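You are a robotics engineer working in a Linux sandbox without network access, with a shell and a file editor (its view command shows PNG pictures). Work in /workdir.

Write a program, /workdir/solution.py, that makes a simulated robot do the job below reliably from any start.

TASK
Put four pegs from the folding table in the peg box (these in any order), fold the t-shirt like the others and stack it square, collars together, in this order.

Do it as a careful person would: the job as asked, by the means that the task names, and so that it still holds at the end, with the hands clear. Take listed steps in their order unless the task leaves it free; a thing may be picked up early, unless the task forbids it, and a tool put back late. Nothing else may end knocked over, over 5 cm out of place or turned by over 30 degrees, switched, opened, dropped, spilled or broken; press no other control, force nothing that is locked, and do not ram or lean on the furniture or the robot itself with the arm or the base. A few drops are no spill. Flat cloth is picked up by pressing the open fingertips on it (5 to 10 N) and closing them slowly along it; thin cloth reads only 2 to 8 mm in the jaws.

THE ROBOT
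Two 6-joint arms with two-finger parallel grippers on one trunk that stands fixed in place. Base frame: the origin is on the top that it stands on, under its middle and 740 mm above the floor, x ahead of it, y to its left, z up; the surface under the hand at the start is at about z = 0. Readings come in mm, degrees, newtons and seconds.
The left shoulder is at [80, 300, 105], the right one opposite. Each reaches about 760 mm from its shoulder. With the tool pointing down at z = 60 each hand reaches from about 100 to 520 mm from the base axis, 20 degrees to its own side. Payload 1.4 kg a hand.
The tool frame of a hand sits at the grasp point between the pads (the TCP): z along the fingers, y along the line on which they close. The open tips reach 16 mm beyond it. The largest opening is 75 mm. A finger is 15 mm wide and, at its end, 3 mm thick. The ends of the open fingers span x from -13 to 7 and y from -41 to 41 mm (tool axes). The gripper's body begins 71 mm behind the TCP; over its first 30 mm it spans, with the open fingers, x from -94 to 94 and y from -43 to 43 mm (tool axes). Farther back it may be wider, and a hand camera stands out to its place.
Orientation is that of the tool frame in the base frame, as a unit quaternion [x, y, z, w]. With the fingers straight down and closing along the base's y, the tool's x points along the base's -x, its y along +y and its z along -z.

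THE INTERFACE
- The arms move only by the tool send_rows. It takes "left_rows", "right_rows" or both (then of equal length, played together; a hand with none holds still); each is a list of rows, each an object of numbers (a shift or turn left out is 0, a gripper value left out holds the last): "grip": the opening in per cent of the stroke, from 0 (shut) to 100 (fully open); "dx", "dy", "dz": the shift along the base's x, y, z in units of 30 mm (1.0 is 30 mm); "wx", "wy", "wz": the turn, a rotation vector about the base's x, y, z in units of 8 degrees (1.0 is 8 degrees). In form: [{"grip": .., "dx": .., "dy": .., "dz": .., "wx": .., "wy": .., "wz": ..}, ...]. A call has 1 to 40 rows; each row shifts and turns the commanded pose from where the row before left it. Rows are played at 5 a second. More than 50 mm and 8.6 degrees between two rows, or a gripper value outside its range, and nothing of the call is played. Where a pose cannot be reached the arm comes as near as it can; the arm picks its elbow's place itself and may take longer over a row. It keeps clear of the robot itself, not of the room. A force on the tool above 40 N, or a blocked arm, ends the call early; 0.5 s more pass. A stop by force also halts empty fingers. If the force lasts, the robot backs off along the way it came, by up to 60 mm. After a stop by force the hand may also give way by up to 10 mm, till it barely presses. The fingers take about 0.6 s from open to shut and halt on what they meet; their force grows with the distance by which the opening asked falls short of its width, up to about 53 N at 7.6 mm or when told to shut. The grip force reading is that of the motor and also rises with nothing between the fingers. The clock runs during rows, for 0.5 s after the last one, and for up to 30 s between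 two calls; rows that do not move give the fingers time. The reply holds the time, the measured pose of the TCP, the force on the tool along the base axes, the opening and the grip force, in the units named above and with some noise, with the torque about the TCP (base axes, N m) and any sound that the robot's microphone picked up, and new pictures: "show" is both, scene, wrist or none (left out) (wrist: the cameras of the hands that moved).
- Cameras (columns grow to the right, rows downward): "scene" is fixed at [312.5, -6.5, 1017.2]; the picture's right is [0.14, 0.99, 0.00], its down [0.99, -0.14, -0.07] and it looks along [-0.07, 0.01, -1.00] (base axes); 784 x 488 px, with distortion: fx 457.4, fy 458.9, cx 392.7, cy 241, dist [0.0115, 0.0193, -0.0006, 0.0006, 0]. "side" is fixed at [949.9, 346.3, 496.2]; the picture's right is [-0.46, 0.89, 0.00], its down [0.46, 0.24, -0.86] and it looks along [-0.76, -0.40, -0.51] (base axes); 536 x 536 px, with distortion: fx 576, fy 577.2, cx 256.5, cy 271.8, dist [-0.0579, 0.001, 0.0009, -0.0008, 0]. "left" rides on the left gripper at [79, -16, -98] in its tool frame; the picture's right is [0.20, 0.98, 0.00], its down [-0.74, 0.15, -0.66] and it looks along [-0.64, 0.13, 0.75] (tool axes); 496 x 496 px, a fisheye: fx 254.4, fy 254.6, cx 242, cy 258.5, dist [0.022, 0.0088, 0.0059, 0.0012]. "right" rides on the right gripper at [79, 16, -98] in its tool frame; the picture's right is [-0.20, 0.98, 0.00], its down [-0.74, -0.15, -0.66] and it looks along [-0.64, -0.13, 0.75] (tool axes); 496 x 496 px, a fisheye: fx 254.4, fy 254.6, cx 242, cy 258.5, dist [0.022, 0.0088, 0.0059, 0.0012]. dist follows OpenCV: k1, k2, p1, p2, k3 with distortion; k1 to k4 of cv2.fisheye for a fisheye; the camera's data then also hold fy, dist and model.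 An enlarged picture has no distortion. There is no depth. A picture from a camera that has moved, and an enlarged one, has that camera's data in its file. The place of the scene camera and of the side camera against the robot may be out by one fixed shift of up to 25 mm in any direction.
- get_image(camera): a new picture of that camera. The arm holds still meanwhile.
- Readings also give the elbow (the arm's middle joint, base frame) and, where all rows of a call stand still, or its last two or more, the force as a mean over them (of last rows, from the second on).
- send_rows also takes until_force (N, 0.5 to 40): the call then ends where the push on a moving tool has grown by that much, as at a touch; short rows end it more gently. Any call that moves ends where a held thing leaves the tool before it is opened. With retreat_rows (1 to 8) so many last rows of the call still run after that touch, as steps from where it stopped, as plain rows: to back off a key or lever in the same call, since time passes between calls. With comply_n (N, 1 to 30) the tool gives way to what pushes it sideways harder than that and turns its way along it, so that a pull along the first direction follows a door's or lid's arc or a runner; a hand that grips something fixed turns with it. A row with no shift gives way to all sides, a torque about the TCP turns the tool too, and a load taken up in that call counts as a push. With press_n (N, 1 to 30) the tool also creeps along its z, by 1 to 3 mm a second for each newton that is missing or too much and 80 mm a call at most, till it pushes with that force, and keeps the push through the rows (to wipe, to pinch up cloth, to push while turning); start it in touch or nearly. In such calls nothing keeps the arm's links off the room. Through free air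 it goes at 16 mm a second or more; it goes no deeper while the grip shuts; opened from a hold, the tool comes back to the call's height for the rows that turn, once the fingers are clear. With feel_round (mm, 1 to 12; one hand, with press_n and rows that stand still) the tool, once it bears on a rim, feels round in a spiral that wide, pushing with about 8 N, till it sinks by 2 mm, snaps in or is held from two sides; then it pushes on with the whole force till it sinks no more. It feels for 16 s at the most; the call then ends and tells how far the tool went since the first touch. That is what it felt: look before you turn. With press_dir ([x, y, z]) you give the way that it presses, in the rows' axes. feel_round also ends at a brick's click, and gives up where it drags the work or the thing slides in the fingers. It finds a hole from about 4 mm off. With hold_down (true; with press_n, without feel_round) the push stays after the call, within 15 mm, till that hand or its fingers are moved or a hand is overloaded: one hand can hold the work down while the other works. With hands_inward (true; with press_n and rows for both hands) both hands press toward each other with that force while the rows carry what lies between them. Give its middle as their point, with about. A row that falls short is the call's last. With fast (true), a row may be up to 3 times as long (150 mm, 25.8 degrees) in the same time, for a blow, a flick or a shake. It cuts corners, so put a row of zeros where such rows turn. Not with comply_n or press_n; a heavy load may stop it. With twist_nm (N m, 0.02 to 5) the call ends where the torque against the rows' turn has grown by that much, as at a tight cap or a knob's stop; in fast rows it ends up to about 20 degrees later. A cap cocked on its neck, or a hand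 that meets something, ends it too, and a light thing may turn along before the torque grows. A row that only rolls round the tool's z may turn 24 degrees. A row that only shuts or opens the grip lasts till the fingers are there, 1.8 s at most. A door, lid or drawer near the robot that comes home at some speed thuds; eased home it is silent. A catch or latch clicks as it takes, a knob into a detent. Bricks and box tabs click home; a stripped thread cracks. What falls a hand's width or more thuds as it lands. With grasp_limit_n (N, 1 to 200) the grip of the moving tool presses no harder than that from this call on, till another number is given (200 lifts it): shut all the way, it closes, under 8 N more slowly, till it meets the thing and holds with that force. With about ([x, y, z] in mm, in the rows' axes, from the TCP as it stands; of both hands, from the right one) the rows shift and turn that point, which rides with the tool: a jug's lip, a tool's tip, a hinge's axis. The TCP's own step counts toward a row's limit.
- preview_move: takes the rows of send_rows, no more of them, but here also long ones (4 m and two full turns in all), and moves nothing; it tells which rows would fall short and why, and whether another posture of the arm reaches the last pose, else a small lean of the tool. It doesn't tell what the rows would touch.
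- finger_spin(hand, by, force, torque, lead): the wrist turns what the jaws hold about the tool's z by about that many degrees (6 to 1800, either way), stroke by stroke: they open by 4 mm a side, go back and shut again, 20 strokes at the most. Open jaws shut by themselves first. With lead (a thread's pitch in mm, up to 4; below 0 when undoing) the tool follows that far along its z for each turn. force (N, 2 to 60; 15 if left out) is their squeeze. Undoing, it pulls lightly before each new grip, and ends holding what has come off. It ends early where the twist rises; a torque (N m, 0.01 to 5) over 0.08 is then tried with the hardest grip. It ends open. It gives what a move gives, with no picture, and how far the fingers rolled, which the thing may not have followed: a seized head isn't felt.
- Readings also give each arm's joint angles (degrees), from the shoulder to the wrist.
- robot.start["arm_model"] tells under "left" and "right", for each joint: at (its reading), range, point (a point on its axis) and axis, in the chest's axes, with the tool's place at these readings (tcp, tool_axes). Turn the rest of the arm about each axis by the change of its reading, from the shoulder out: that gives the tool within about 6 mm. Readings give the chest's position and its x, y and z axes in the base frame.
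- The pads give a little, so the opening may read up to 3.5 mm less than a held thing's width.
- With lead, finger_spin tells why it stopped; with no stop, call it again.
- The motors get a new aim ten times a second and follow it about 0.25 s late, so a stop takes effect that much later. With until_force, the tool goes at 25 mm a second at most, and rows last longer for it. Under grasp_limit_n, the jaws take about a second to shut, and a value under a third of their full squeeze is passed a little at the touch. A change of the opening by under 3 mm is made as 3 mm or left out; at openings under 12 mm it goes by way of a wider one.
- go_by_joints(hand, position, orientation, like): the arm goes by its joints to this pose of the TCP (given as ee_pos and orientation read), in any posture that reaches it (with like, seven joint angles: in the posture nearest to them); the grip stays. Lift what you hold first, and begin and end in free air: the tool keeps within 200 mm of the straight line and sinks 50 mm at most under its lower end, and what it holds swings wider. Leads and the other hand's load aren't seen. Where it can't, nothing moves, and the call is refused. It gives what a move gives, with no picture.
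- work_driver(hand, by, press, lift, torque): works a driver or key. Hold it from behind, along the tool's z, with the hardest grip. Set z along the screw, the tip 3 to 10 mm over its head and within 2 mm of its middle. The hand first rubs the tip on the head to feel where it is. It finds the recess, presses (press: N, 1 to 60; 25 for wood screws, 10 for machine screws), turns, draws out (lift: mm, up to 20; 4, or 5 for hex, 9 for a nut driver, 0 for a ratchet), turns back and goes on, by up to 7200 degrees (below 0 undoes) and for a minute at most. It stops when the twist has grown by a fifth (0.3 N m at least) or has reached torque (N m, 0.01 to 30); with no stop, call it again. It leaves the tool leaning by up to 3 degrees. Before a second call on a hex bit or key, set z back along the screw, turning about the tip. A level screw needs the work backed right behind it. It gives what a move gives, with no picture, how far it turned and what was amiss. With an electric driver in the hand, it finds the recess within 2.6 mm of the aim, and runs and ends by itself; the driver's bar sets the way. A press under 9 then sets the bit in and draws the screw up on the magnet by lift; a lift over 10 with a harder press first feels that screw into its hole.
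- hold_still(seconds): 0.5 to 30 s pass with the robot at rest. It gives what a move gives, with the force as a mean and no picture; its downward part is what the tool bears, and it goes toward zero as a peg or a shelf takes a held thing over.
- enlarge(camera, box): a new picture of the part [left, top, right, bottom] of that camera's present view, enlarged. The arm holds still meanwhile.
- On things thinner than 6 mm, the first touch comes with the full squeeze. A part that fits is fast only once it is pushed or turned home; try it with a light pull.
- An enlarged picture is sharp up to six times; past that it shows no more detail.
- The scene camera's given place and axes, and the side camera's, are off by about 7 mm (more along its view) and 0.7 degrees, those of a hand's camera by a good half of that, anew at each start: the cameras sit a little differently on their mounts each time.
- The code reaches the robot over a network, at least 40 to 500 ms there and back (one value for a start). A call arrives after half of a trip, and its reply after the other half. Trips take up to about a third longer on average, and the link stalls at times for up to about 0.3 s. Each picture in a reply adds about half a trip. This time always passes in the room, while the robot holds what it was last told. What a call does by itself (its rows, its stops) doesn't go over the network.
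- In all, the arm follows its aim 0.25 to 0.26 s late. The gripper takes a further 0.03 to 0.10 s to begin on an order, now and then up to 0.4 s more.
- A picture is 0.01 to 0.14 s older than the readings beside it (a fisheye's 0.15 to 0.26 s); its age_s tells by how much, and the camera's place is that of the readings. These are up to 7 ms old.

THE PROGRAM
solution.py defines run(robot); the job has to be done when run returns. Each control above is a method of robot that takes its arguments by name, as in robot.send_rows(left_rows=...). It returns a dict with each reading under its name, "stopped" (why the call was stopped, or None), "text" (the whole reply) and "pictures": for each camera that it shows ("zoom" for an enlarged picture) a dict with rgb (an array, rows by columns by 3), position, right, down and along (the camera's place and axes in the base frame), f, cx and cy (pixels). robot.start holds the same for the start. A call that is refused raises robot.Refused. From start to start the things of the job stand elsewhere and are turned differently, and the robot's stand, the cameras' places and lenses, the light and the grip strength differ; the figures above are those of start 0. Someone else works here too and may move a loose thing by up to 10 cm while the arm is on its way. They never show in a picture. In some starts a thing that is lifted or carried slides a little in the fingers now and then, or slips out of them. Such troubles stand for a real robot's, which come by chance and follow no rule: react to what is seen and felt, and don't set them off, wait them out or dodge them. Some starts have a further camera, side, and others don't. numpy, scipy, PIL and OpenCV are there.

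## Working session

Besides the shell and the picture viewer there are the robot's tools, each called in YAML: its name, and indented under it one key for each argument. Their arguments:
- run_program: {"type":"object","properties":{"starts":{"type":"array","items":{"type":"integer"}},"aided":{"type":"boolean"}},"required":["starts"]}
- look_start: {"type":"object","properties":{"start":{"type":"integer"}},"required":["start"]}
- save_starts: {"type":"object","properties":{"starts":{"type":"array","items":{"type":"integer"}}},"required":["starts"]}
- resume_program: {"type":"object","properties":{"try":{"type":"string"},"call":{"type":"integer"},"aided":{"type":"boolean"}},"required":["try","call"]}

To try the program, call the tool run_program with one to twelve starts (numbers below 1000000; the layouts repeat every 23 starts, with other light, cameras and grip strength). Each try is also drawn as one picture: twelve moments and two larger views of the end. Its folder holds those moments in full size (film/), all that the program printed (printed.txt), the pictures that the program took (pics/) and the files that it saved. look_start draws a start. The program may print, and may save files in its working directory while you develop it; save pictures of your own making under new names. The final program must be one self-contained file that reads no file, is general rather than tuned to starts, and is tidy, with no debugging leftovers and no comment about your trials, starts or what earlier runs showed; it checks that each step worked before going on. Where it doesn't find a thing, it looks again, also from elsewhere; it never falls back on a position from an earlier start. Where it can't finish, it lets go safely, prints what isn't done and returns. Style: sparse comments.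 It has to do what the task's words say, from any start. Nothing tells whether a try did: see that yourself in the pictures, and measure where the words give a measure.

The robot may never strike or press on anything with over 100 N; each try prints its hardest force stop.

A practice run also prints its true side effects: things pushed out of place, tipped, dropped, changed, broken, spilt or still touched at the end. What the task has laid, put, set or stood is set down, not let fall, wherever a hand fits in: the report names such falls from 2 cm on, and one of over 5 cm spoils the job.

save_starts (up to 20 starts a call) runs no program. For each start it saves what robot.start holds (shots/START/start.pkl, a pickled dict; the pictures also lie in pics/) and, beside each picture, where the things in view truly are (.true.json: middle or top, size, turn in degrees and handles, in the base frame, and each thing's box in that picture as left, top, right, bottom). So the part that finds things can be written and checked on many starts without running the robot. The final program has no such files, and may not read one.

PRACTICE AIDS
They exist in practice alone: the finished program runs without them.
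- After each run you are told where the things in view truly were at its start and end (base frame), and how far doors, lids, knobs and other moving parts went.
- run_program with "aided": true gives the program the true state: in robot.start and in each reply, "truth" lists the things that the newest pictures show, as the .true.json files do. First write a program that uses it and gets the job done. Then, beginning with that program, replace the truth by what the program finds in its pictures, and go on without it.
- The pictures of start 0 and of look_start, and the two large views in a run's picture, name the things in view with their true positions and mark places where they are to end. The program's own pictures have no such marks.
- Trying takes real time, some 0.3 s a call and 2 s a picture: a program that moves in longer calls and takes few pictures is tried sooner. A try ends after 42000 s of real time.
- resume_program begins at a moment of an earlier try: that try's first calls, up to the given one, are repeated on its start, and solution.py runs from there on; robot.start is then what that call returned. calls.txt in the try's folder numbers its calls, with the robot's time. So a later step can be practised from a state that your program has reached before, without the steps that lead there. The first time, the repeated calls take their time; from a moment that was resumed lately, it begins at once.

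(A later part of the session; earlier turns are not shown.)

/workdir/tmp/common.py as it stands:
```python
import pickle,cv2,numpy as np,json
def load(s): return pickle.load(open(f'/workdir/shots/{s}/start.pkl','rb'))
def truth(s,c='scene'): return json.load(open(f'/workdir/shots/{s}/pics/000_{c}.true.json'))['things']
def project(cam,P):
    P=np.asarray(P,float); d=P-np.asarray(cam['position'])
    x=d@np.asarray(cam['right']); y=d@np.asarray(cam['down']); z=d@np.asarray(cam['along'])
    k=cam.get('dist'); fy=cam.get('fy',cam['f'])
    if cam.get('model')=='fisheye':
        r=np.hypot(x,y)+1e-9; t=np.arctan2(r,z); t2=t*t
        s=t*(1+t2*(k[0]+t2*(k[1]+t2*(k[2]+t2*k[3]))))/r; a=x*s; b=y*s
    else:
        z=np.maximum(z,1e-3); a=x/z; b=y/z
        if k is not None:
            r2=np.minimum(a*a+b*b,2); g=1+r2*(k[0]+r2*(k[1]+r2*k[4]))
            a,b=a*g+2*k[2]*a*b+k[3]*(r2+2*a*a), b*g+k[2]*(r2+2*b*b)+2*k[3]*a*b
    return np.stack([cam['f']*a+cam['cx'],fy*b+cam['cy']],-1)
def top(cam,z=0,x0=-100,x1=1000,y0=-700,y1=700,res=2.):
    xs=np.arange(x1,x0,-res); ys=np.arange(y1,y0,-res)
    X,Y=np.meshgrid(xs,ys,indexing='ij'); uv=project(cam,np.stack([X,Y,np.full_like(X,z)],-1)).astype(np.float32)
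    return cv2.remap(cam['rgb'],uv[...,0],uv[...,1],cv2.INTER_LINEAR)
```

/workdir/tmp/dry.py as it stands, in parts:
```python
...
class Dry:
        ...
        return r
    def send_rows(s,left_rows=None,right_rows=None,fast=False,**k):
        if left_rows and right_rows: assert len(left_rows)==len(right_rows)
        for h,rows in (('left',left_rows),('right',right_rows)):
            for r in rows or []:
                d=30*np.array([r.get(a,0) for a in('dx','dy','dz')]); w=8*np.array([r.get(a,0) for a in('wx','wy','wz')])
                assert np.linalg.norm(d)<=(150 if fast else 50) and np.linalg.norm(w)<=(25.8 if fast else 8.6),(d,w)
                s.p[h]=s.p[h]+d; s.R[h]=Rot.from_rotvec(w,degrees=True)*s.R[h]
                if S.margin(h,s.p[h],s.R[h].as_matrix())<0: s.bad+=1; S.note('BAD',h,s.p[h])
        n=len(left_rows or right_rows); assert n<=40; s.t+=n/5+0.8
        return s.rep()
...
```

run_program:
  starts: [0,2,3,5,6,7,9,13,14,16,21,11]
  aided: true

```text
start 0: the program ran to its end; ended at 167 s after 73 calls; force stops 0; side effects: none; picture: runs/005_start0/film.png
truly, at the start (base frame, mm): peg middle [189.0, 29.0, 8.0], turned 142.0 degrees; peg box inside top [347.0, -200.0, 5.0], turned 114.0 degrees; peg middle [554.0, -69.0, 8.0], turned -40.0 degrees; peg middle [578.0, 158.0, 8.0], turned -72.0 degrees; peg middle [144.0, -233.0, 8.0], turned -85.0 degrees; blue t-shirt middle [329.0, 135.0, 32.0], its own corners (two of the hem, then the upper outer ends) [[345.0, 146.0, 21.0], [324.0, 149.0, 1.0], [315.0, 74.0, 1.0], [295.0, 238.0, 7.0]], the middle of its top edge [266.0, 134.0, 1.0], 19% lying open; folded yellow t-shirt middle [452.0, 347.0, 31.0], turned 84.0 degrees; folded red t-shirt middle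 [442.0, 361.0, 10.0], turned 81.0 degrees; peg box middle [347.0, -200.0, 20.0], turned 114.0 degrees
truly, at the end (base frame, mm): peg middle [83.0, -108.0, 13.0], turned -3.0 degrees; peg box inside top [58.0, -132.0, 5.0], turned 177.0 degrees; peg middle [51.0, -147.0, 13.0], turned -7.0 degrees; peg middle [57.0, -126.0, 13.0], turned -3.0 degrees; peg middle [70.0, -138.0, 29.0], turned 176.0 degrees; blue t-shirt middle [277.0, -40.0, 7.0], its own corners (two of the hem, then the upper outer ends) [[490.0, 97.0, 2.0], [477.0, -204.0, 11.0], [198.0, -263.0, 17.0], [172.0, 210.0, 8.0]], the middle of its top edge [126.0, -44.0, 2.0], 82% lying open

start 2: the program ran to its end; ended at 148 s after 73 calls; force stops 0; side effects: none; picture: runs/005_start2/film.png
truly, at the start (base frame, mm): peg middle [596.0, 15.0, 8.0], turned -105.0 degrees; peg box inside top [157.0, -148.0, 5.0], turned 161.0 degrees; peg middle [453.0, -97.0, 8.0], turned 24.0 degrees; peg middle [353.0, -66.0, 8.0], turned 59.0 degrees; peg middle [515.0, -178.0, 8.0], turned 97.0 degrees; blue t-shirt middle [387.0, 179.0, 32.0], its own corners (two of the hem, then the upper outer ends) [[401.0, 193.0, 21.0], [380.0, 191.0, 1.0], [391.0, 116.0, 1.0], [327.0, 268.0, 7.0]], the middle of its top edge [328.0, 160.0, 1.0], 19% lying open; folded yellow t-shirt middle [491.0, 451.0, 31.0], turned 87.0 degrees; folded red t-shirt middle [482.0, 463.0, 10.0], turned 84.0 degrees; peg box middle [157.0, -148.0, 20.0], turned 161.0 degrees
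truly, at the end (base frame, mm): peg middle [47.0, -99.0, 13.0], turned 1.0 degrees; peg box inside top [49.0, -124.0, 5.0], turned -179.0 degrees; peg middle [48.0, -146.0, 13.0], turned 1.0 degrees; peg middle [47.0, -119.0, 13.0], turned 3.0 degrees; peg middle [48.0, -133.0, 29.0], turned 3.0 degrees; blue t-shirt middle [565.0, -70.0, 6.0], its own corners (two of the hem, then the upper outer ends) [[423.0, 75.0, 1.0], [417.0, -226.0, 2.0], [611.0, -298.0, 16.0], [651.0, 176.0, 2.0]], the middle of its top edge [572.0, -67.0, 6.0], 64% lying open; folded yellow t-shirt middle [491.0, 451.0, 31.0], turned 87.0 degrees; folded red t-shirt middle [482.0, 463.0, 10.0], turned 84.0 degrees

start 3: the program ran to its end; ended at 141 s after 73 calls; force stops 1, the hardest at 40 N; side effects: none; picture: runs/005_start3/film.png
truly, at the start (base frame, mm): peg middle [48.0, -126.0, 8.0], turned -125.0 degrees; peg box inside top [529.0, -313.0, 5.0], turned 118.0 degrees; peg middle [446.0, -174.0, 8.0], turned 176.0 degrees; peg middle [359.0, -321.0, 8.0], turned -109.0 degrees; peg middle [598.0, 89.0, 8.0], turned -99.0 degrees; blue t-shirt middle [323.0, 28.0, 32.0], its own corners (two of the hem, then the upper outer ends) [[342.0, 33.0, 21.0], [323.0, 42.0, 1.0], [294.0, -28.0, 1.0], [318.0, 135.0, 7.0]], the middle of its top edge [262.0, 42.0, 1.0], 19% lying open; folded yellow t-shirt middle [361.0, 296.0, 31.0], turned 74.0 degrees; folded red t-shirt middle [354.0, 307.0, 10.0], turned 72.0 degrees; peg box middle [529.0, -313.0, 20.0], turned 118.0 degrees
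truly, at the end (base frame, mm): peg middle [66.0, -161.0, 13.0], turned -175.0 degrees; peg box inside top [70.0, -127.0, 5.0], turned -180.0 degrees; peg middle [67.0, -128.0, 13.0], turned -178.0 degrees; peg middle [55.0, -145.0, 23.0], turned -177.0 degrees; peg middle [-8.0, -136.0, 8.0], turned -90.0 degrees; blue t-shirt middle [391.0, 73.0, 17.0], its own corners (two of the hem, then the upper outer ends) [[306.0, 158.0, 22.0], [396.0, 80.0, 1.0], [291.0, 92.0, 1.0], [627.0, 72.0, 28.0]], the middle of its top edge [387.0, 57.0, 20.0], 31% lying open; folded yellow t-shirt middle [361.0, 296.0, 31.0], turned 74.0 degrees; folded red t-shirt middle [354.0, 307.0, 10.0], turned 72.0 degrees

start 5: the program ran to its end; ended at 146 s after 73 calls; force stops 0; side effects: none; picture: runs/005_start5/film.png
truly, at the start (base frame, mm): peg middle [302.0, -5.0, 8.0], turned -169.0 degrees; peg box inside top [544.0, -144.0, 5.0], turned 160.0 degrees; peg middle [138.0, -190.0, 8.0], turned 138.0 degrees; peg middle [201.0, 66.0, 8.0], turned 107.0 degrees; peg middle [354.0, -173.0, 8.0], turned -58.0 degrees; blue t-shirt middle [414.0, 150.0, 32.0], its own corners (two of the hem, then the upper outer ends) [[433.0, 151.0, 21.0], [416.0, 165.0, 1.0], [373.0, 102.0, 1.0], [430.0, 256.0, 7.0]], the middle of its top edge [357.0, 177.0, 1.0], 20% lying open; folded yellow t-shirt middle [424.0, 407.0, 31.0], turned 108.0 degrees; folded red t-shirt middle [411.0, 407.0, 10.0], turned 106.0 degrees; peg box middle [544.0, -144.0, 20.0], turned 160.0 degrees
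truly, at the end (base frame, mm): peg middle [64.0, -120.0, 13.0], turned -4.0 degrees; peg box inside top [84.0, -99.0, 5.0], turned -180.0 degrees; peg middle [60.0, -80.0, 13.0], turned -4.0 degrees; peg middle [83.0, -102.0, 13.0], turned -4.0 degrees; peg middle [301.0, -4.0, 8.0], turned -169.0 degrees; blue t-shirt middle [243.0, -154.0, 11.0], its own corners (two of the hem, then the upper outer ends) [[438.0, -60.0, 8.0], [363.0, -330.0, 2.0], [215.0, -317.0, 1.0], [224.0, 66.0, 8.0]], the middle of its top edge [254.0, -100.0, 2.0], 57% lying open; peg box middle [84.0, -99.0, 20.0], turned -180.0 degrees; folded yellow t-shirt middle [424.0, 407.0, 31.0], turned 108.0 degrees; folded red t-shirt middle [411.0, 407.0, 10.0], turned 106.0 degrees

start 6: the program ran to its end; ended at 156 s after 76 calls; force stops 0; side effects: none; picture: runs/005_start6/film.png
truly, at the start (base frame, mm): peg middle [481.0, -453.0, 8.0], turned -8.0 degrees; peg box inside top [330.0, -231.0, 5.0], turned -18.0 degrees; peg middle [535.0, -223.0, 8.0], turned -99.0 degrees; peg middle [570.0, -400.0, 8.0], turned -8.0 degrees; peg middle [287.0, -455.0, 8.0], turned 75.0 degrees; blue t-shirt middle [365.0, -1.0, 32.0], its own corners (two of the hem, then the upper outer ends) [[385.0, 1.0, 21.0], [367.0, 14.0, 1.0], [327.0, -51.0, 1.0], [377.0, 106.0, 7.0]], the middle of its top edge [307.0, 24.0, 1.0], 20% lying open; folded yellow t-shirt middle [395.0, 228.0, 31.0], turned 97.0 degrees; folded red t-shirt middle [381.0, 230.0, 10.0], turned 94.0 degrees; peg box middle [330.0, -231.0, 20.0], turned -18.0 degrees
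truly, at the end (base frame, mm): peg middle [50.0, -144.0, 13.0], turned 4.0 degrees; peg box inside top [48.0, -123.0, 5.0], turned 3.0 degrees; peg middle [40.0, -107.0, 13.0], turned -173.0 degrees; peg middle [39.0, -125.0, 13.0], turned 7.0 degrees; peg middle [44.0, -118.0, 29.0], turned -174.0 degrees; blue t-shirt middle [241.0, -122.0, 17.0], its own corners (two of the hem, then the upper outer ends) [[237.0, -57.0, 16.0], [392.0, -117.0, 10.0], [225.0, -355.0, 13.0], [177.0, 6.0, 4.0]], the middle of its top edge [318.0, -191.0, 2.0], 34% lying open; folded yellow t-shirt middle [395.0, 228.0, 31.0], turned 97.0 degrees; folded red t-shirt middle [381.0, 230.0, 10.0], turned 94.0 degrees; peg box middle [48.0, -123.0, 20.0], turned 3.0 degrees

start 7: the program ran to its end; ended at 160 s after 76 calls; force stops 1, the hardest at 40 N; side effects: line tee on the floor; picture: runs/005_start7/film.png
truly, at the start (base frame, mm): peg middle [214.0, -38.0, 8.0], turned -163.0 degrees; peg box inside top [325.0, -224.0, 5.0], turned -10.0 degrees; peg middle [546.0, 54.0, 8.0], turned -114.0 degrees; peg middle [175.0, -221.0, 8.0], turned 77.0 degrees; peg middle [485.0, -95.0, 8.0], turned -164.0 degrees; blue t-shirt middle [358.0, 107.0, 32.0], its own corners (two of the hem, then the upper outer ends) [[374.0, 118.0, 21.0], [353.0, 120.0, 1.0], [347.0, 45.0, 1.0], [319.0, 207.0, 7.0]], the middle of its top edge [296.0, 101.0, 1.0], 20% lying open; peg box middle [325.0, -224.0, 20.0], turned -10.0 degrees; folded yellow t-shirt middle [416.0, 447.0, 31.0], turned 90.0 degrees; folded red t-shirt middle [405.0, 455.0, 10.0], turned 88.0 degrees
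truly, at the end (base frame, mm): peg middle [54.0, -149.0, 13.0], turned -175.0 degrees; peg box inside top [53.0, -127.0, 5.0], turned 3.0 degrees; peg middle [56.0, -108.0, 13.0], turned 8.0 degrees; peg middle [46.0, -128.0, 13.0], turned 10.0 degrees; peg middle [49.0, -119.0, 29.0], turned -175.0 degrees; blue t-shirt middle [637.0, -55.0, -718.0], its own corners (two of the hem, then the upper outer ends) [[553.0, 74.0, -734.0], [593.0, -154.0, -730.0], [622.0, -259.0, -734.0], [621.0, 155.0, -734.0]], the middle of its top edge [655.0, -62.0, -734.0], 33% lying open; folded yellow t-shirt middle [416.0, 447.0, 31.0], turned 90.0 degrees; folded red t-shirt middle [405.0, 455.0, 10.0], turned 88.0 degrees

start 9: the program ran to its end; ended at 167 s after 76 calls; force stops 0; side effects: none; picture: runs/005_start9/film.png
truly, at the start (base frame, mm): peg middle [525.0, 157.0, 8.0], turned 69.0 degrees; peg box inside top [507.0, -87.0, 5.0], turned 109.0 degrees; peg middle [133.0, 139.0, 8.0], turned 97.0 degrees; peg middle [319.0, -63.0, 8.0], turned -124.0 degrees; peg middle [293.0, -223.0, 8.0], turned 59.0 degrees; blue t-shirt middle [333.0, 111.0, 32.0], its own corners (two of the hem, then the upper outer ends) [[352.0, 112.0, 21.0], [335.0, 125.0, 1.0], [291.0, 64.0, 1.0], [351.0, 217.0, 7.0]], the middle of its top edge [276.0, 139.0, 1.0], 19% lying open; folded yellow t-shirt middle [408.0, 436.0, 31.0], turned 102.0 degrees; folded red t-shirt middle [395.0, 435.0, 10.0], turned 99.0 degrees; peg box middle [507.0, -87.0, 20.0], turned 109.0 degrees
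truly, at the end (base frame, mm): peg middle [67.0, -101.0, 13.0], turned -7.0 degrees; peg box inside top [57.0, -126.0, 5.0], turned 176.0 degrees; peg middle [46.0, -150.0, 13.0], turned 173.0 degrees; peg middle [52.0, -123.0, 13.0], turned -7.0 degrees; peg middle [51.0, -135.0, 29.0], turned 174.0 degrees; blue t-shirt middle [533.0, -66.0, 7.0], its own corners (two of the hem, then the upper outer ends) [[336.0, 90.0, 10.0], [338.0, -207.0, 4.0], [633.0, -292.0, 4.0], [631.0, 179.0, 10.0]], the middle of its top edge [552.0, -64.0, 7.0], 73% lying open; folded yellow t-shirt middle [408.0, 436.0, 31.0], turned 102.0 degrees; folded red t-shirt middle [395.0, 435.0, 10.0], turned 99.0 degrees

start 13: the program ran to its end; ended at 156 s after 76 calls; force stops 0; side effects: none; picture: runs/005_start13/film.png
truly, at the start (base frame, mm): peg middle [561.0, 28.0, 8.0], turned -163.0 degrees; peg box inside top [453.0, -420.0, 5.0], turned 73.0 degrees; peg middle [218.0, -246.0, 8.0], turned 29.0 degrees; peg middle [251.0, -353.0, 8.0], turned -21.0 degrees; peg middle [149.0, -409.0, 8.0], turned 160.0 degrees; blue t-shirt middle [420.0, -86.0, 32.0], its own corners (two of the hem, then the upper outer ends) [[438.0, -80.0, 21.0], [419.0, -72.0, 1.0], [393.0, -143.0, 1.0], [410.0, 20.0, 7.0]], the middle of its top edge [358.0, -74.0, 1.0], 20% lying open; folded yellow t-shirt middle [367.0, 257.0, 31.0], turned 86.0 degrees; folded red t-shirt middle [357.0, 269.0, 10.0], turned 83.0 degrees; peg box middle [453.0, -420.0, 20.0], turned 73.0 degrees
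truly, at the end (base frame, mm): peg middle [52.0, -150.0, 13.0], turned -174.0 degrees; peg box inside top [56.0, -128.0, 5.0], turned 3.0 degrees; peg middle [57.0, -109.0, 13.0], turned 8.0 degrees; peg middle [62.0, -127.0, 13.0], turned 9.0 degrees; peg middle [149.0, -409.0, 8.0], turned 160.0 degrees; blue t-shirt middle [260.0, -139.0, 18.0], its own corners (two of the hem, then the upper outer ends) [[238.0, -87.0, 16.0], [405.0, -85.0, 2.0], [190.0, -350.0, 8.0], [185.0, -16.0, 6.0]], the middle of its top edge [316.0, -182.0, 2.0], 33% lying open; folded yellow t-shirt middle [367.0, 257.0, 31.0], turned 86.0 degrees; folded red t-shirt middle [357.0, 269.0, 10.0], turned 83.0 degrees; peg box middle [56.0, -128.0, 20.0], turned 3.0 degrees

start 14: the program ran to its end; ended at 161 s after 76 calls; force stops 1, the hardest at 40 N; side effects: none; picture: runs/005_start14/film.png
truly, at the start (base frame, mm): peg middle [550.0, 110.0, 8.0], turned -112.0 degrees; peg box inside top [519.0, -107.0, 5.0], turned -68.0 degrees; peg middle [521.0, -303.0, 8.0], turned -6.0 degrees; peg middle [371.0, -141.0, 8.0], turned -62.0 degrees; peg middle [501.0, 262.0, 8.0], turned 74.0 degrees; blue t-shirt middle [372.0, 74.0, 32.0], its own corners (two of the hem, then the upper outer ends) [[391.0, 81.0, 21.0], [370.0, 88.0, 1.0], [349.0, 15.0, 1.0], [355.0, 180.0, 7.0]], the middle of its top edge [310.0, 82.0, 1.0], 19% lying open; folded yellow t-shirt middle [387.0, 453.0, 31.0], turned 106.0 degrees; folded red t-shirt middle [374.0, 452.0, 10.0], turned 104.0 degrees; peg box middle [519.0, -107.0, 20.0], turned -68.0 degrees
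truly, at the end (base frame, mm): peg middle [109.0, -158.0, 13.0], turned 179.0 degrees; peg box inside top [92.0, -134.0, 5.0], turned -4.0 degrees; peg middle [117.0, -118.0, 13.0], turned 178.0 degrees; peg middle [98.0, -138.0, 13.0], turned -179.0 degrees; peg middle [71.0, -115.0, 27.0], turned 1.0 degrees; blue t-shirt middle [207.0, -5.0, 16.0], its own corners (two of the hem, then the upper outer ends) [[184.0, 52.0, 12.0], [359.0, 17.0, 7.0], [218.0, -234.0, 12.0], [135.0, 110.0, 6.0]], the middle of its top edge [300.0, -72.0, 3.0], 36% lying open; peg box middle [92.0, -134.0, 20.0], turned -4.0 degrees; folded yellow t-shirt middle [387.0, 453.0, 31.0], turned 106.0 degrees; folded red t-shirt middle [374.0, 452.0, 10.0], turned 104.0 degrees

start 16: the program ran to its end; ended at 139 s after 76 calls; force stops 0; side effects: none; picture: runs/005_start16/film.png
truly, at the start (base frame, mm): peg middle [182.0, 4.0, 8.0], turned -160.0 degrees; peg box inside top [457.0, -190.0, 5.0], turned 34.0 degrees; peg middle [261.0, -131.0, 8.0], turned -151.0 degrees; peg middle [593.0, 81.0, 8.0], turned 111.0 degrees; peg middle [432.0, -64.0, 8.0], turned 28.0 degrees; blue t-shirt middle [456.0, 170.0, 32.0], its own corners (two of the hem, then the upper outer ends) [[472.0, 182.0, 21.0], [450.0, 183.0, 1.0], [451.0, 107.0, 1.0], [409.0, 267.0, 7.0]], the middle of its top edge [395.0, 160.0, 1.0], 20% lying open; folded yellow t-shirt middle [429.0, 423.0, 31.0], turned 96.0 degrees; peg box middle [457.0, -190.0, 20.0], turned 34.0 degrees; folded red t-shirt middle [415.0, 426.0, 10.0], turned 94.0 degrees
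truly, at the end (base frame, mm): peg middle [56.0, -148.0, 13.0], turned -179.0 degrees; peg box inside top [50.0, -121.0, 5.0], turned 1.0 degrees; peg middle [52.0, -98.0, 13.0], turned -179.0 degrees; peg middle [71.0, -127.0, 13.0], turned -180.0 degrees; peg middle [52.0, -111.0, 29.0], turned 1.0 degrees; blue t-shirt middle [597.0, -96.0, 13.0], its own corners (two of the hem, then the upper outer ends) [[653.0, -149.0, -36.0], [667.0, -188.0, -90.0], [637.0, -192.0, 39.0], [653.0, 40.0, 12.0]], the middle of its top edge [458.0, -89.0, 28.0], 30% lying open; folded yellow t-shirt middle [429.0, 423.0, 31.0], turned 96.0 degrees; folded red t-shirt middle [415.0, 426.0, 10.0], turned 94.0 degrees

start 21: the program ran to its end; ended at 163 s after 76 calls; force stops 0; side effects: none; picture: runs/005_start21/film.png
truly, at the start (base frame, mm): peg middle [49.0, -122.0, 8.0], turned 69.0 degrees; peg box inside top [464.0, -279.0, 5.0], turned -151.0 degrees; peg middle [605.0, -342.0, 8.0], turned 108.0 degrees; peg middle [278.0, -205.0, 8.0], turned 60.0 degrees; peg middle [299.0, -89.0, 8.0], turned -47.0 degrees; blue t-shirt middle [418.0, 51.0, 32.0], its own corners (two of the hem, then the upper outer ends) [[437.0, 53.0, 21.0], [420.0, 66.0, 1.0], [380.0, 1.0, 1.0], [430.0, 158.0, 7.0]], the middle of its top edge [360.0, 76.0, 1.0], 19% lying open; folded yellow t-shirt middle [469.0, 274.0, 31.0], turned 111.0 degrees; folded red t-shirt middle [456.0, 276.0, 10.0], turned 108.0 degrees; peg box middle [464.0, -279.0, 20.0], turned -151.0 degrees
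truly, at the end (base frame, mm): peg middle [84.0, -147.0, 13.0], turned 178.0 degrees; peg box inside top [87.0, -125.0, 5.0], turned 179.0 degrees; peg middle [89.0, -117.0, 13.0], turned -5.0 degrees; peg middle [70.0, -131.0, 25.0], turned -3.0 degrees; peg middle [8.0, -122.0, 8.0], turned 89.0 degrees; blue t-shirt middle [550.0, -201.0, 6.0], its own corners (two of the hem, then the upper outer ends) [[357.0, -51.0, 2.0], [359.0, -367.0, 9.0], [630.0, -423.0, 12.0], [646.0, 42.0, 16.0]], the middle of its top edge [550.0, -199.0, 7.0], 69% lying open

start 11: the program ran to its end; ended at 173 s after 75 calls; force stops 0; side effects: line tee is still touched; picture: runs/005_start11/film.png
truly, at the start (base frame, mm): peg middle [513.0, -254.0, 8.0], turned 125.0 degrees; peg box inside top [275.0, -20.0, 5.0], turned 93.0 degrees; peg middle [390.0, 167.0, 8.0], turned -151.0 degrees; peg middle [142.0, 140.0, 8.0], turned -156.0 degrees; peg middle [181.0, -95.0, 8.0], turned -81.0 degrees; blue t-shirt middle [458.0, -80.0, 32.0], its own corners (two of the hem, then the upper outer ends) [[472.0, -94.0, 21.0], [470.0, -72.0, 1.0], [395.0, -84.0, 1.0], [547.0, -20.0, 7.0]], the middle of its top edge [439.0, -21.0, 1.0], 19% lying open; peg box middle [275.0, -20.0, 20.0], turned 93.0 degrees; folded yellow t-shirt middle [691.0, -65.0, 31.0], turned -14.0 degrees; folded red t-shirt middle [702.0, -57.0, 10.0], turned -17.0 degrees
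truly, at the end (base frame, mm): peg middle [37.0, -99.0, 13.0], turned -3.0 degrees; peg box inside top [40.0, -120.0, 5.0], turned 180.0 degrees; peg middle [57.0, -145.0, 13.0], turned -178.0 degrees; peg middle [63.0, -121.0, 13.0], turned 179.0 degrees; peg middle [39.0, -123.0, 29.0], turned 0.0 degrees; blue t-shirt middle [334.0, -269.0, 50.0], its own corners (two of the hem, then the upper outer ends) [[366.0, -257.0, 6.0], [441.0, -339.0, 2.0], [524.0, -273.0, 7.0], [220.0, -262.0, 213.0]], the middle of its top edge [287.0, -334.0, 46.0], 30% lying open; peg box middle [40.0, -120.0, 20.0], turned 180.0 degrees; folded yellow t-shirt middle [691.0, -65.0, 31.0], turned -14.0 degrees; folded red t-shirt middle [702.0, -57.0, 10.0], turned -17.0 degrees
RuntimeError('no grip')
```

```bash
cd /workdir/runs
for d in 005_*; do echo $d $(head -1 $d/log.txt) real=$(grep -oE '\+[0-9]+s' $d/log.txt | tr -d '+s' | paste -sd+ | python3 -c "print(eval(input()))") $(grep -E '^(tail|hang)' $d/log.txt | tr '\n' ' ') fails=$(grep -c 'pinch.*False' $d/log.txt); done; ls -ld --time-style=full-iso 005_*/film.png | awk '{print $7,$9}' | cut -c1-8,19-32 | tr '\n' ' '; echo; sed -n '/shirt/,$p' 005_start0/log.txt | awk 'NR>38' | cut -c1-190 | sed 's/send_rows//'
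```

```text
005_start0 shirt [[345, 146, 21], [324, 149, 1], [315, 74, 1], [295, 238, 7]] [266.0, 134.0, 1.0] 0.2 real=3414 tail 1 L 489.4 hang 199.0 D 438.4 hang 308.0 D 503.8 fails=0
005_start11 shirt [[472, -94, 21], [470, -72, 1], [395, -84, 1], [547, -20, 7]] [439.0, -21.0, 1.0] 0.2 real=4022 tail 1 L 503.2 hang 468.0 D 520.9 fails=3
005_start13 shirt [[438, -80, 21], [419, -72, 1], [393, -143, 1], [410, 20, 7]] [358.0, -74.0, 1.0] 0.2 real=4864 tail 2 L 185.2 hang 204.0 D 260.7 hang 175.0 D 303.9 fails=0
005_start14 shirt [[391, 81, 21], [370, 88, 1], [349, 15, 1], [355, 180, 7]] [310.0, 82.0, 1.0] 0.2 real=4394 tail 2 L 220.6 hang 159.0 D 242.3 hang 156.0 D 376.0 fails=0
005_start16 shirt [[472, 182, 21], [450, 183, 1], [451, 107, 1], [409, 267, 7]] [395.0, 160.0, 1.0] 0.2 real=3733 tail 1 L 513.3 hang 185.0 D 431.5 hang 429.0 D 179.4 fails=0
005_start2 shirt [[401, 193, 21], [380, 191, 1], [391, 116, 1], [327, 268, 7]] [328.0, 160.0, 1.0] 0.2 real=4507 tail 2 L 174.4 hang 198.0 D 251.9 hang 277.0 D 472.7 fails=0
005_start21 shirt [[437, 53, 21], [420, 66, 1], [380, 1, 1], [430, 158, 7]] [360.0, 76.0, 1.0] 0.2 real=4276 tail 2 L 268.4 hang 206.0 D 279.1 hang 314.0 D 487.3 fails=0
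005_start3 shirt [[342, 33, 21], [323, 42, 1], [294, -28, 1], [318, 135, 7]] [262.0, 42.0, 1.0] 0.2 real=2729 tail 1 L 492.4 hang 469.0 D 499.3 hang 499.0 D 514.4 fails=0
005_start5 shirt [[433, 151, 21], [416, 165, 1], [373, 102, 1], [430, 256, 7]] [357.0, 177.0, 1.0] 0.2 real=3339 tail 1 L 504.5 hang 232.0 D 418.5 hang 277.0 D 429.9 fails=0
005_start6 shirt [[385, 1, 21], [367, 14, 1], [327, -51, 1], [377, 106, 7]] [307.0, 24.0, 1.0] 0.2 real=4352 tail 2 L 228.5 hang 159.0 D 253.1 hang 174.0 D 346.6 fails=0
005_start7 shirt [[374, 118, 21], [353, 120, 1], [347, 45, 1], [319, 207, 7]] [296.0, 101.0, 1.0] 0.2 real=4859 tail 2 L 160.4 hang 137.0 D 178.4 hang 270.0 D 456.6 fails=0
005_start9 shirt [[352, 112, 21], [335, 125, 1], [291, 64, 1], [351, 217, 7]] [276.0, 139.0, 1.0] 0.2 real=3663 tail 1 L 488.4 hang 191.0 D 407.4 hang 337.0 D 508.4 fails=0
00:00:00 005_start0/fi 00:00:00 005_start11/f 00:00:00 005_start13/f 00:00:00 005_start14/f 00:00:00 005_start16/f 00:00:00 005_start2/fi 00:00:00 005_start21/f 00:00:00 005_start3/fi 00:00:00 005_start5/fi 00:00:00 005_start6/fi 00:00:00 005_start7/fi 00:00:00 005_start9/fi 
  #37 t=88.2 +10s  8 l[291, 431, 191] w23.9 F[0, 0, -1] r[291, -430, 191] w28.1 F[-5, 3, -5]
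    shirt [[345, 146, 21], [324, 149, 1], [315, 74, 1], [295, 238, 7]] [266.0, 134.0, 1.0] 0.2
  #38 t=90.7 +36s  6 l[299, 226, 76] w35.0 F[1, 0, 0]
  #39 t=92.5 +105s  4 l[298, 226, 17] w34.9 F[2, 1, 9]
  #40 t=99.3 +442s  5 l[300, 220, 17] w3.2 F[0, 0, 8]
  #41 t=101.2 +109s  2 l[298, 225, 87] w2.4 F[0, 0, -1]
pinch {'left': True}
  #42 t=104.8 +120s  14 l[332, -123, 633] w2.2 F[-1, 3, -5] r[300, -459, 331] w28.1 F[1, 0, 0]
  #43 t=105.9 +27s  1 l[332, -122, 633] w2.2 F[0, 2, -3] r[300, -459, 331] w28.1 F[1, 1, 0]
    shirt [[320, -140, 295], [348, -145, 144], [309, -212, 168], [335, -132, 631]] [310.0, -129.0, 383.0] 0.1
  #44 t=None +19s get_image side 
tail 1 L 489.4
  #45 t=110.5 +109s  14 l[330, 128, 267] w2.2 F[-4, 3, -8]
    shirt [[298, 38, 1], [343, -121, 2], [295, -183, 1], [333, 126, 259]] [291.0, 50.0, 28.0] 0.3
  #46 t=113.8 +129s  10 r[343, -103, 79] w35.1 F[2, 0, 0]
  #47 t=115.6 +79s  4 r[344, -102, 22] w35.1 F[4, 2, 10]
  #48 t=122.7 +479s  5 r[344, -100, 22] w7.4 F[-1, -1, 7]
  #49 t=124.1 +84s  2 r[344, -101, 88] w7.1 F[-2, -1, -2]
pinch {'right': True}
  #50 t=126.9 +127s  10 l[348, 140, 469] w2.2 F[0, -3, 0] r[350, -259, 468] w7.1 F[0, 3, 3]
  #51 t=127.9 +47s  1 l[348, 146, 468] w2.2 F[-1, -5, -2] r[350, -265, 469] w7.1 F[-1, 5, -3]
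    shirt [[378, -139, 259], [385, -253, 449], [396, -281, 346], [352, 140, 463]] [313.0, -86.0, 350.0] 0.3
  #52 t=129.2 +64s  1 l[348, 154, 471] w2.2 F[-1, -7, -1] r[347, -272, 470] w7.0 F[2, 8, 6]
    shirt [[370, -132, 267], [382, -257, 451], [394, -280, 347], [351, 148, 467]] [323.0, -83.0, 358.0] 0.2
  #53 t=130.5 +58s  1 l[346, 161, 473] w2.2 F[1, -10, 4] r[344, -277, 470] w7.1 F[-1, 10, -7]
    shirt [[366, -128, 271], [378, -258, 452], [387, -281, 346], [350, 154, 469]] [320.0, -81.0, 366.0] 0.2
  #54 t=None +22s get_image side 
hang 199.0 D 438.4
  #55 t=134.8 +164s  14 l[225, 142, 132] w2.2 F[2, -4, 2] r[222, -265, 132] w6.9 F[2, 4, 1]
    shirt [[316, -159, 2], [232, -258, 94], [197, -307, 28], [229, 141, 124]] [196.0, -89.0, 25.0] 0.3
  #56 t=None +18s get_image side 
  #57 t=137.1 +54s  3 r[221, -273, 131] w39.9 F[0, 1, 0]
  #58 t=138.7 +39s  4 r[220, -338, 260] w39.9 F[-1, 2, -5]
    shirt [[315, -128, 2], [227, -204, 2], [143, -227, 1], [226, 152, 123]] [187.0, -16.0, 2.0] 0.4
  #59 t=141.1 +53s  6 r[152, -208, 77] w34.9 F[0, -2, 1]
  #60 t=142.9 +45s  4 r[152, -208, 19] w34.6 F[-2, -1, 19]
  #61 t=145.7 +94s  5 r[154, -203, 19] w2.2 F[0, -2, 15]
  #62 t=147.1 +50s  2 r[149, -207, 91] w2.2 F[2, 1, 0]
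pinch {'right': True}
  #63 t=150.2 +108s  11 l[349, 130, 496] w2.2 F[-1, 0, -4] r[348, -248, 497] w2.1 F[-1, -2, -7]
  #64 t=153.8 +124s  4 l[348, 194, 499] w2.2 F[0, -3, -4] r[346, -309, 500] w2.1 F[0, 3, -3]
  #65 t=154.9 +50s  1 l[348, 194, 499] w2.2 F[-1, -3, -2] r[346, -309, 500] w2.1 F[0, 3, -2]
    shirt [[375, 69, 192], [371, -218, 201], [361, -302, 476], [352, 191, 496]] [323.0, -61.0, 418.0] 0.2
  #66 t=None +37s get_image side 
hang 308.0 D 503.8
  #67 t=160.1 +190s  19 l[185, 182, 52] w2.2 F[3, -3, 2] r[214, -305, 71] w2.1 F[2, 2, 0] right hand out of reach, approached as far as the arm can: row 17 (row 17: the arm would me
    shirt [[478, 97, 2], [493, -200, 10], [207, -301, 52], [189, 184, 44]] [136.0, -68.0, 6.0] 0.8
  #68 t=161.9 +58s  3 l[181, 188, 50] w35.1 F[0, -1, 0] r[213, -308, 71] w35.1 F[1, 2, 1]
  #69 t=164.6 +8s  9 l[124, 629, 229] w35.1 F[1, 5, 4] r[129, -625, 230] w35.1 F[-1, 4, -4]
  #70 t=None +2s get_image scene 
    shirt [[490, 97, 2], [477, -204, 11], [198, -263, 17], [172, 210, 8]] [126.0, -44.0, 2.0] 0.8
  #71 t=None +2s get_image side 
  #72 t=None +2s enlarge scene  1.64 times; it has an f, cx and cy of its own
  #73 t=None +2s enlarge scene  5.51 times; it has an f, cx and cy of its own
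```

```bash
cd /workdir; python3 - <<'E'
import cv2,glob,numpy as np
ims=[]
for s in (0,9,21,5):
    z=sorted(glob.glob(f'runs/005_start{s}/pics/*zoom.png'))
    ims.append([cv2.imread(f) for f in z[-2:]])
cv2.imwrite('tmp/a.png',np.vstack([np.hstack(i) for i in ims[:2]]))
cv2.imwrite('tmp/b.png',np.vstack([np.hstack(i) for i in ims[2:]]))
E
```

```text
(no output)
```

View /workdir/tmp/a.png

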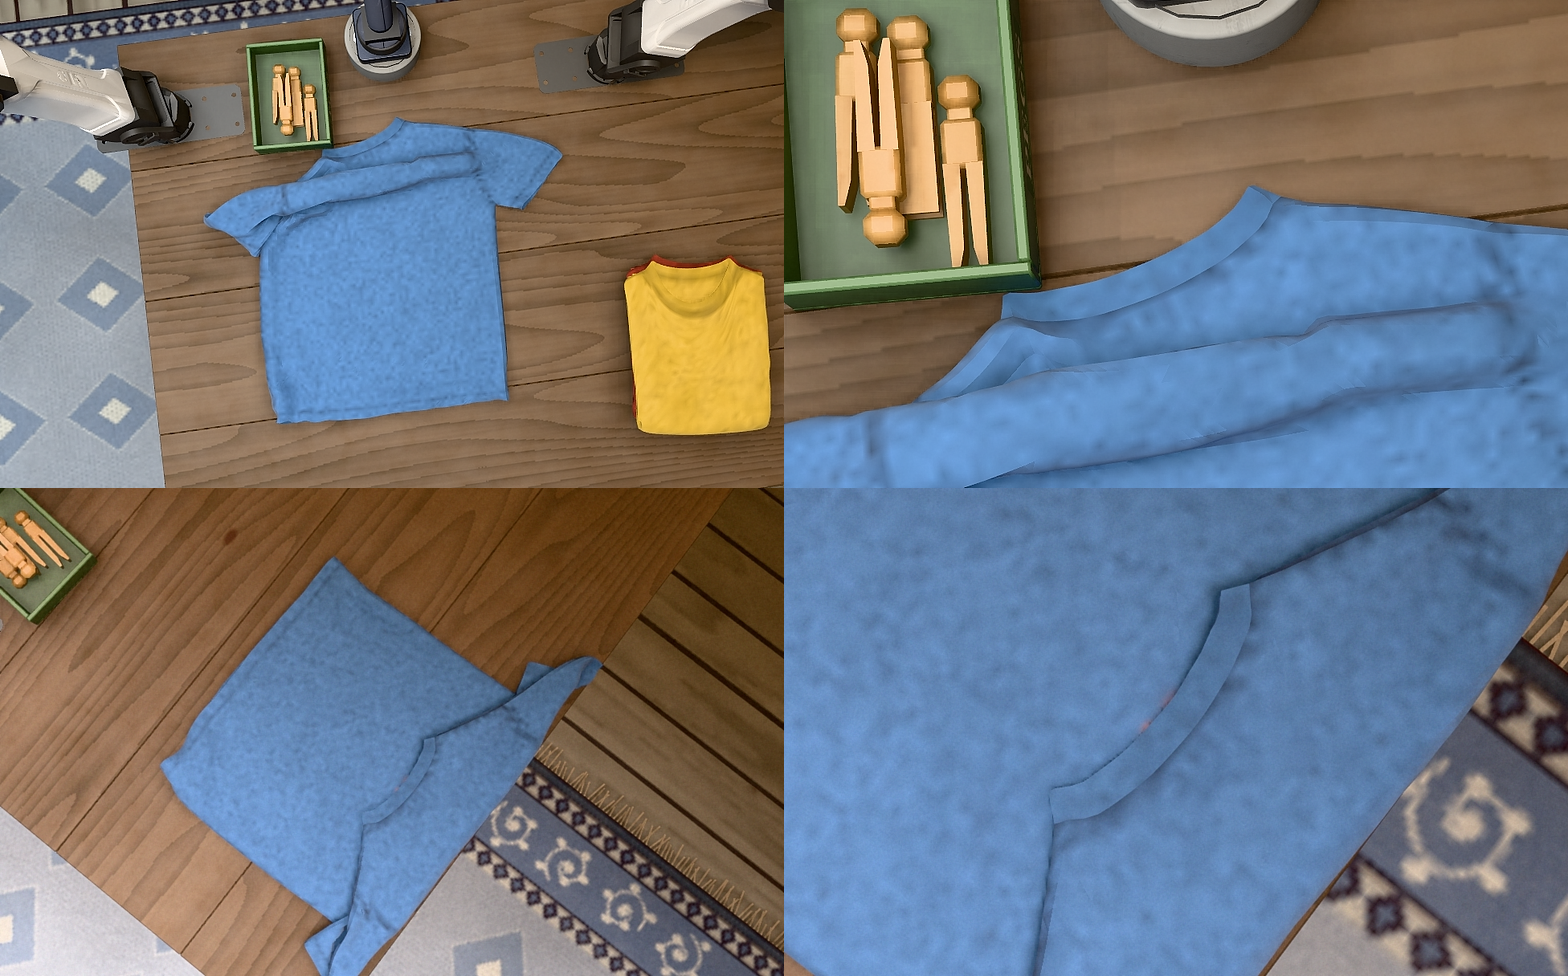

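```bash
cd /workdir; cat >> tmp/common.py <<'E'
def runlog(run,s): return pickle.load(open(f'/workdir/runs/{run}_start{s}/log.pkl','rb'))
def sheet(ims,cols,path='/workdir/tmp/a.png',h=None):
    h=h or ims[0].shape[0]; ims=[cv2.resize(i,(int(round(i.shape[1]*h/i.shape[0])),h),interpolation=cv2.INTER_AREA) for i in ims]
    rows=[np.hstack(ims[i:i+cols]) for i in range(0,len(ims),cols)]; w=max(r.shape[1] for r in rows)
    cv2.imwrite(path,np.vstack([np.pad(r,((0,0),(0,w-r.shape[1]),(0,0))) for r in rows])[:,:,::-1])
def label(im,t):
    im=np.ascontiguousarray(im).copy(); cv2.putText(im,str(t),(4,18),0,0.6,(255,255,0),2); return im
E
python3 - <<'E'
import sys; sys.path.insert(0,'tmp')
from common import *
ims=[]
for s in [0,2,3,5,6,7,9,13,14,16,21,11]:
    st,log=runlog('005',s)
    sc=[(i,r['pictures']['scene']) for i,(n,k,r) in enumerate(log) if 'scene' in (r.get('pictures') or {}) and i>38]
    print(s,[i+1 for i,_ in sc], [(round(log[i][2]['time']-[x for x in log[:i] if 'time' in x[2]][-1][2]['time'],1), [log[i][2][h+'_width'] for h in('left','right') if h+'_rows' in log[i][1]][0]) for i in range(37,len(log)) if log[i][0]=='send_rows' and any(r.get('grip')==0 for h in ('left_rows','right_rows') for r in log[i][1].get(h,[]))], open(f'runs/005_start{s}/log.txt').readlines()[1].strip())
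    if s in (0,3,5,9,16,11):
        for k in (1,5,6,-1): ims.append(label(top(sc[k][1],x0=0,x1=700,y0=-420,y1=380,res=2.),f'{s} #{sc[k][0]+1}'))
sheet(ims,4,h=270)
E
```

```text
0 [43, 45, 51, 52, 53, 55, 58, 65, 67, 70] [(6.8, 3.2), (7.1, 7.4), (2.8, 2.2)] variant 35 pos tangent False shake False far True
2 [43, 45, 51, 52, 53, 55, 58, 65, 67, 70] [(7.4, 8.0), (7.2, 7.0), (6.8, 4.5)] variant 55 pos tangent True shake False far False
3 [43, 45, 51, 52, 53, 55, 58, 65, 67, 70] [(7.3, 4.6), (2.2, 13.0), (0.8, 34.8)] variant 35 press tangent True shake False far False
5 [43, 45, 51, 52, 53, 55, 58, 65, 67, 70] [(3.8, 2.2), (7.7, 8.4), (3.9, 5.9)] variant 55 press tangent False shake False far True
6 [44, 46, 52, 53, 54, 57, 60, 68, 70, 73] [(6.9, 5.1), (2.3, 3.5), (6.9, 5.4)] variant 35 pos tangent True shake True far True
7 [44, 46, 52, 53, 54, 57, 60, 68, 70, 73] [(7.2, 6.4), (7.3, 5.0), (7.5, 4.8)] variant 55 pos tangent True shake True far False
9 [44, 46, 52, 53, 54, 57, 60, 68, 70, 73] [(7.5, 3.1), (3.5, 4.5), (7.6, 4.0)] variant 35 press tangent False shake True far False
13 [44, 46, 52, 53, 54, 57, 60, 68, 70, 73] [(3.7, 4.3), (7.9, 7.9), (3.7, 4.7)] variant 55 press tangent True shake True far True
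14 [44, 46, 52, 53, 54, 57, 60, 68, 70, 73] [(6.8, 5.0), (7.0, 4.0), (2.6, 2.3)] variant 35 pos tangent True shake True far True
16 [44, 46, 52, 53, 54, 57, 60, 68, 70, 73] [(3.0, 2.2), (7.0, 6.1), (2.1, 8.9)] variant 55 pos tangent False shake True far False
21 [44, 46, 52, 53, 54, 57, 60, 68, 70, 73] [(7.5, 4.3), (7.1, 5.0), (7.6, 4.1)] variant 35 press tangent True shake True far False
11 [44, 46, 52, 53, 54, 57, 60, 65, 70, 75] [(8.4, 4.4), (2.9, 11.9), (2.5, 0.0), (2.7, 0.0), (3.0, 0.0)] variant 55 press tangent True shake True far True
```

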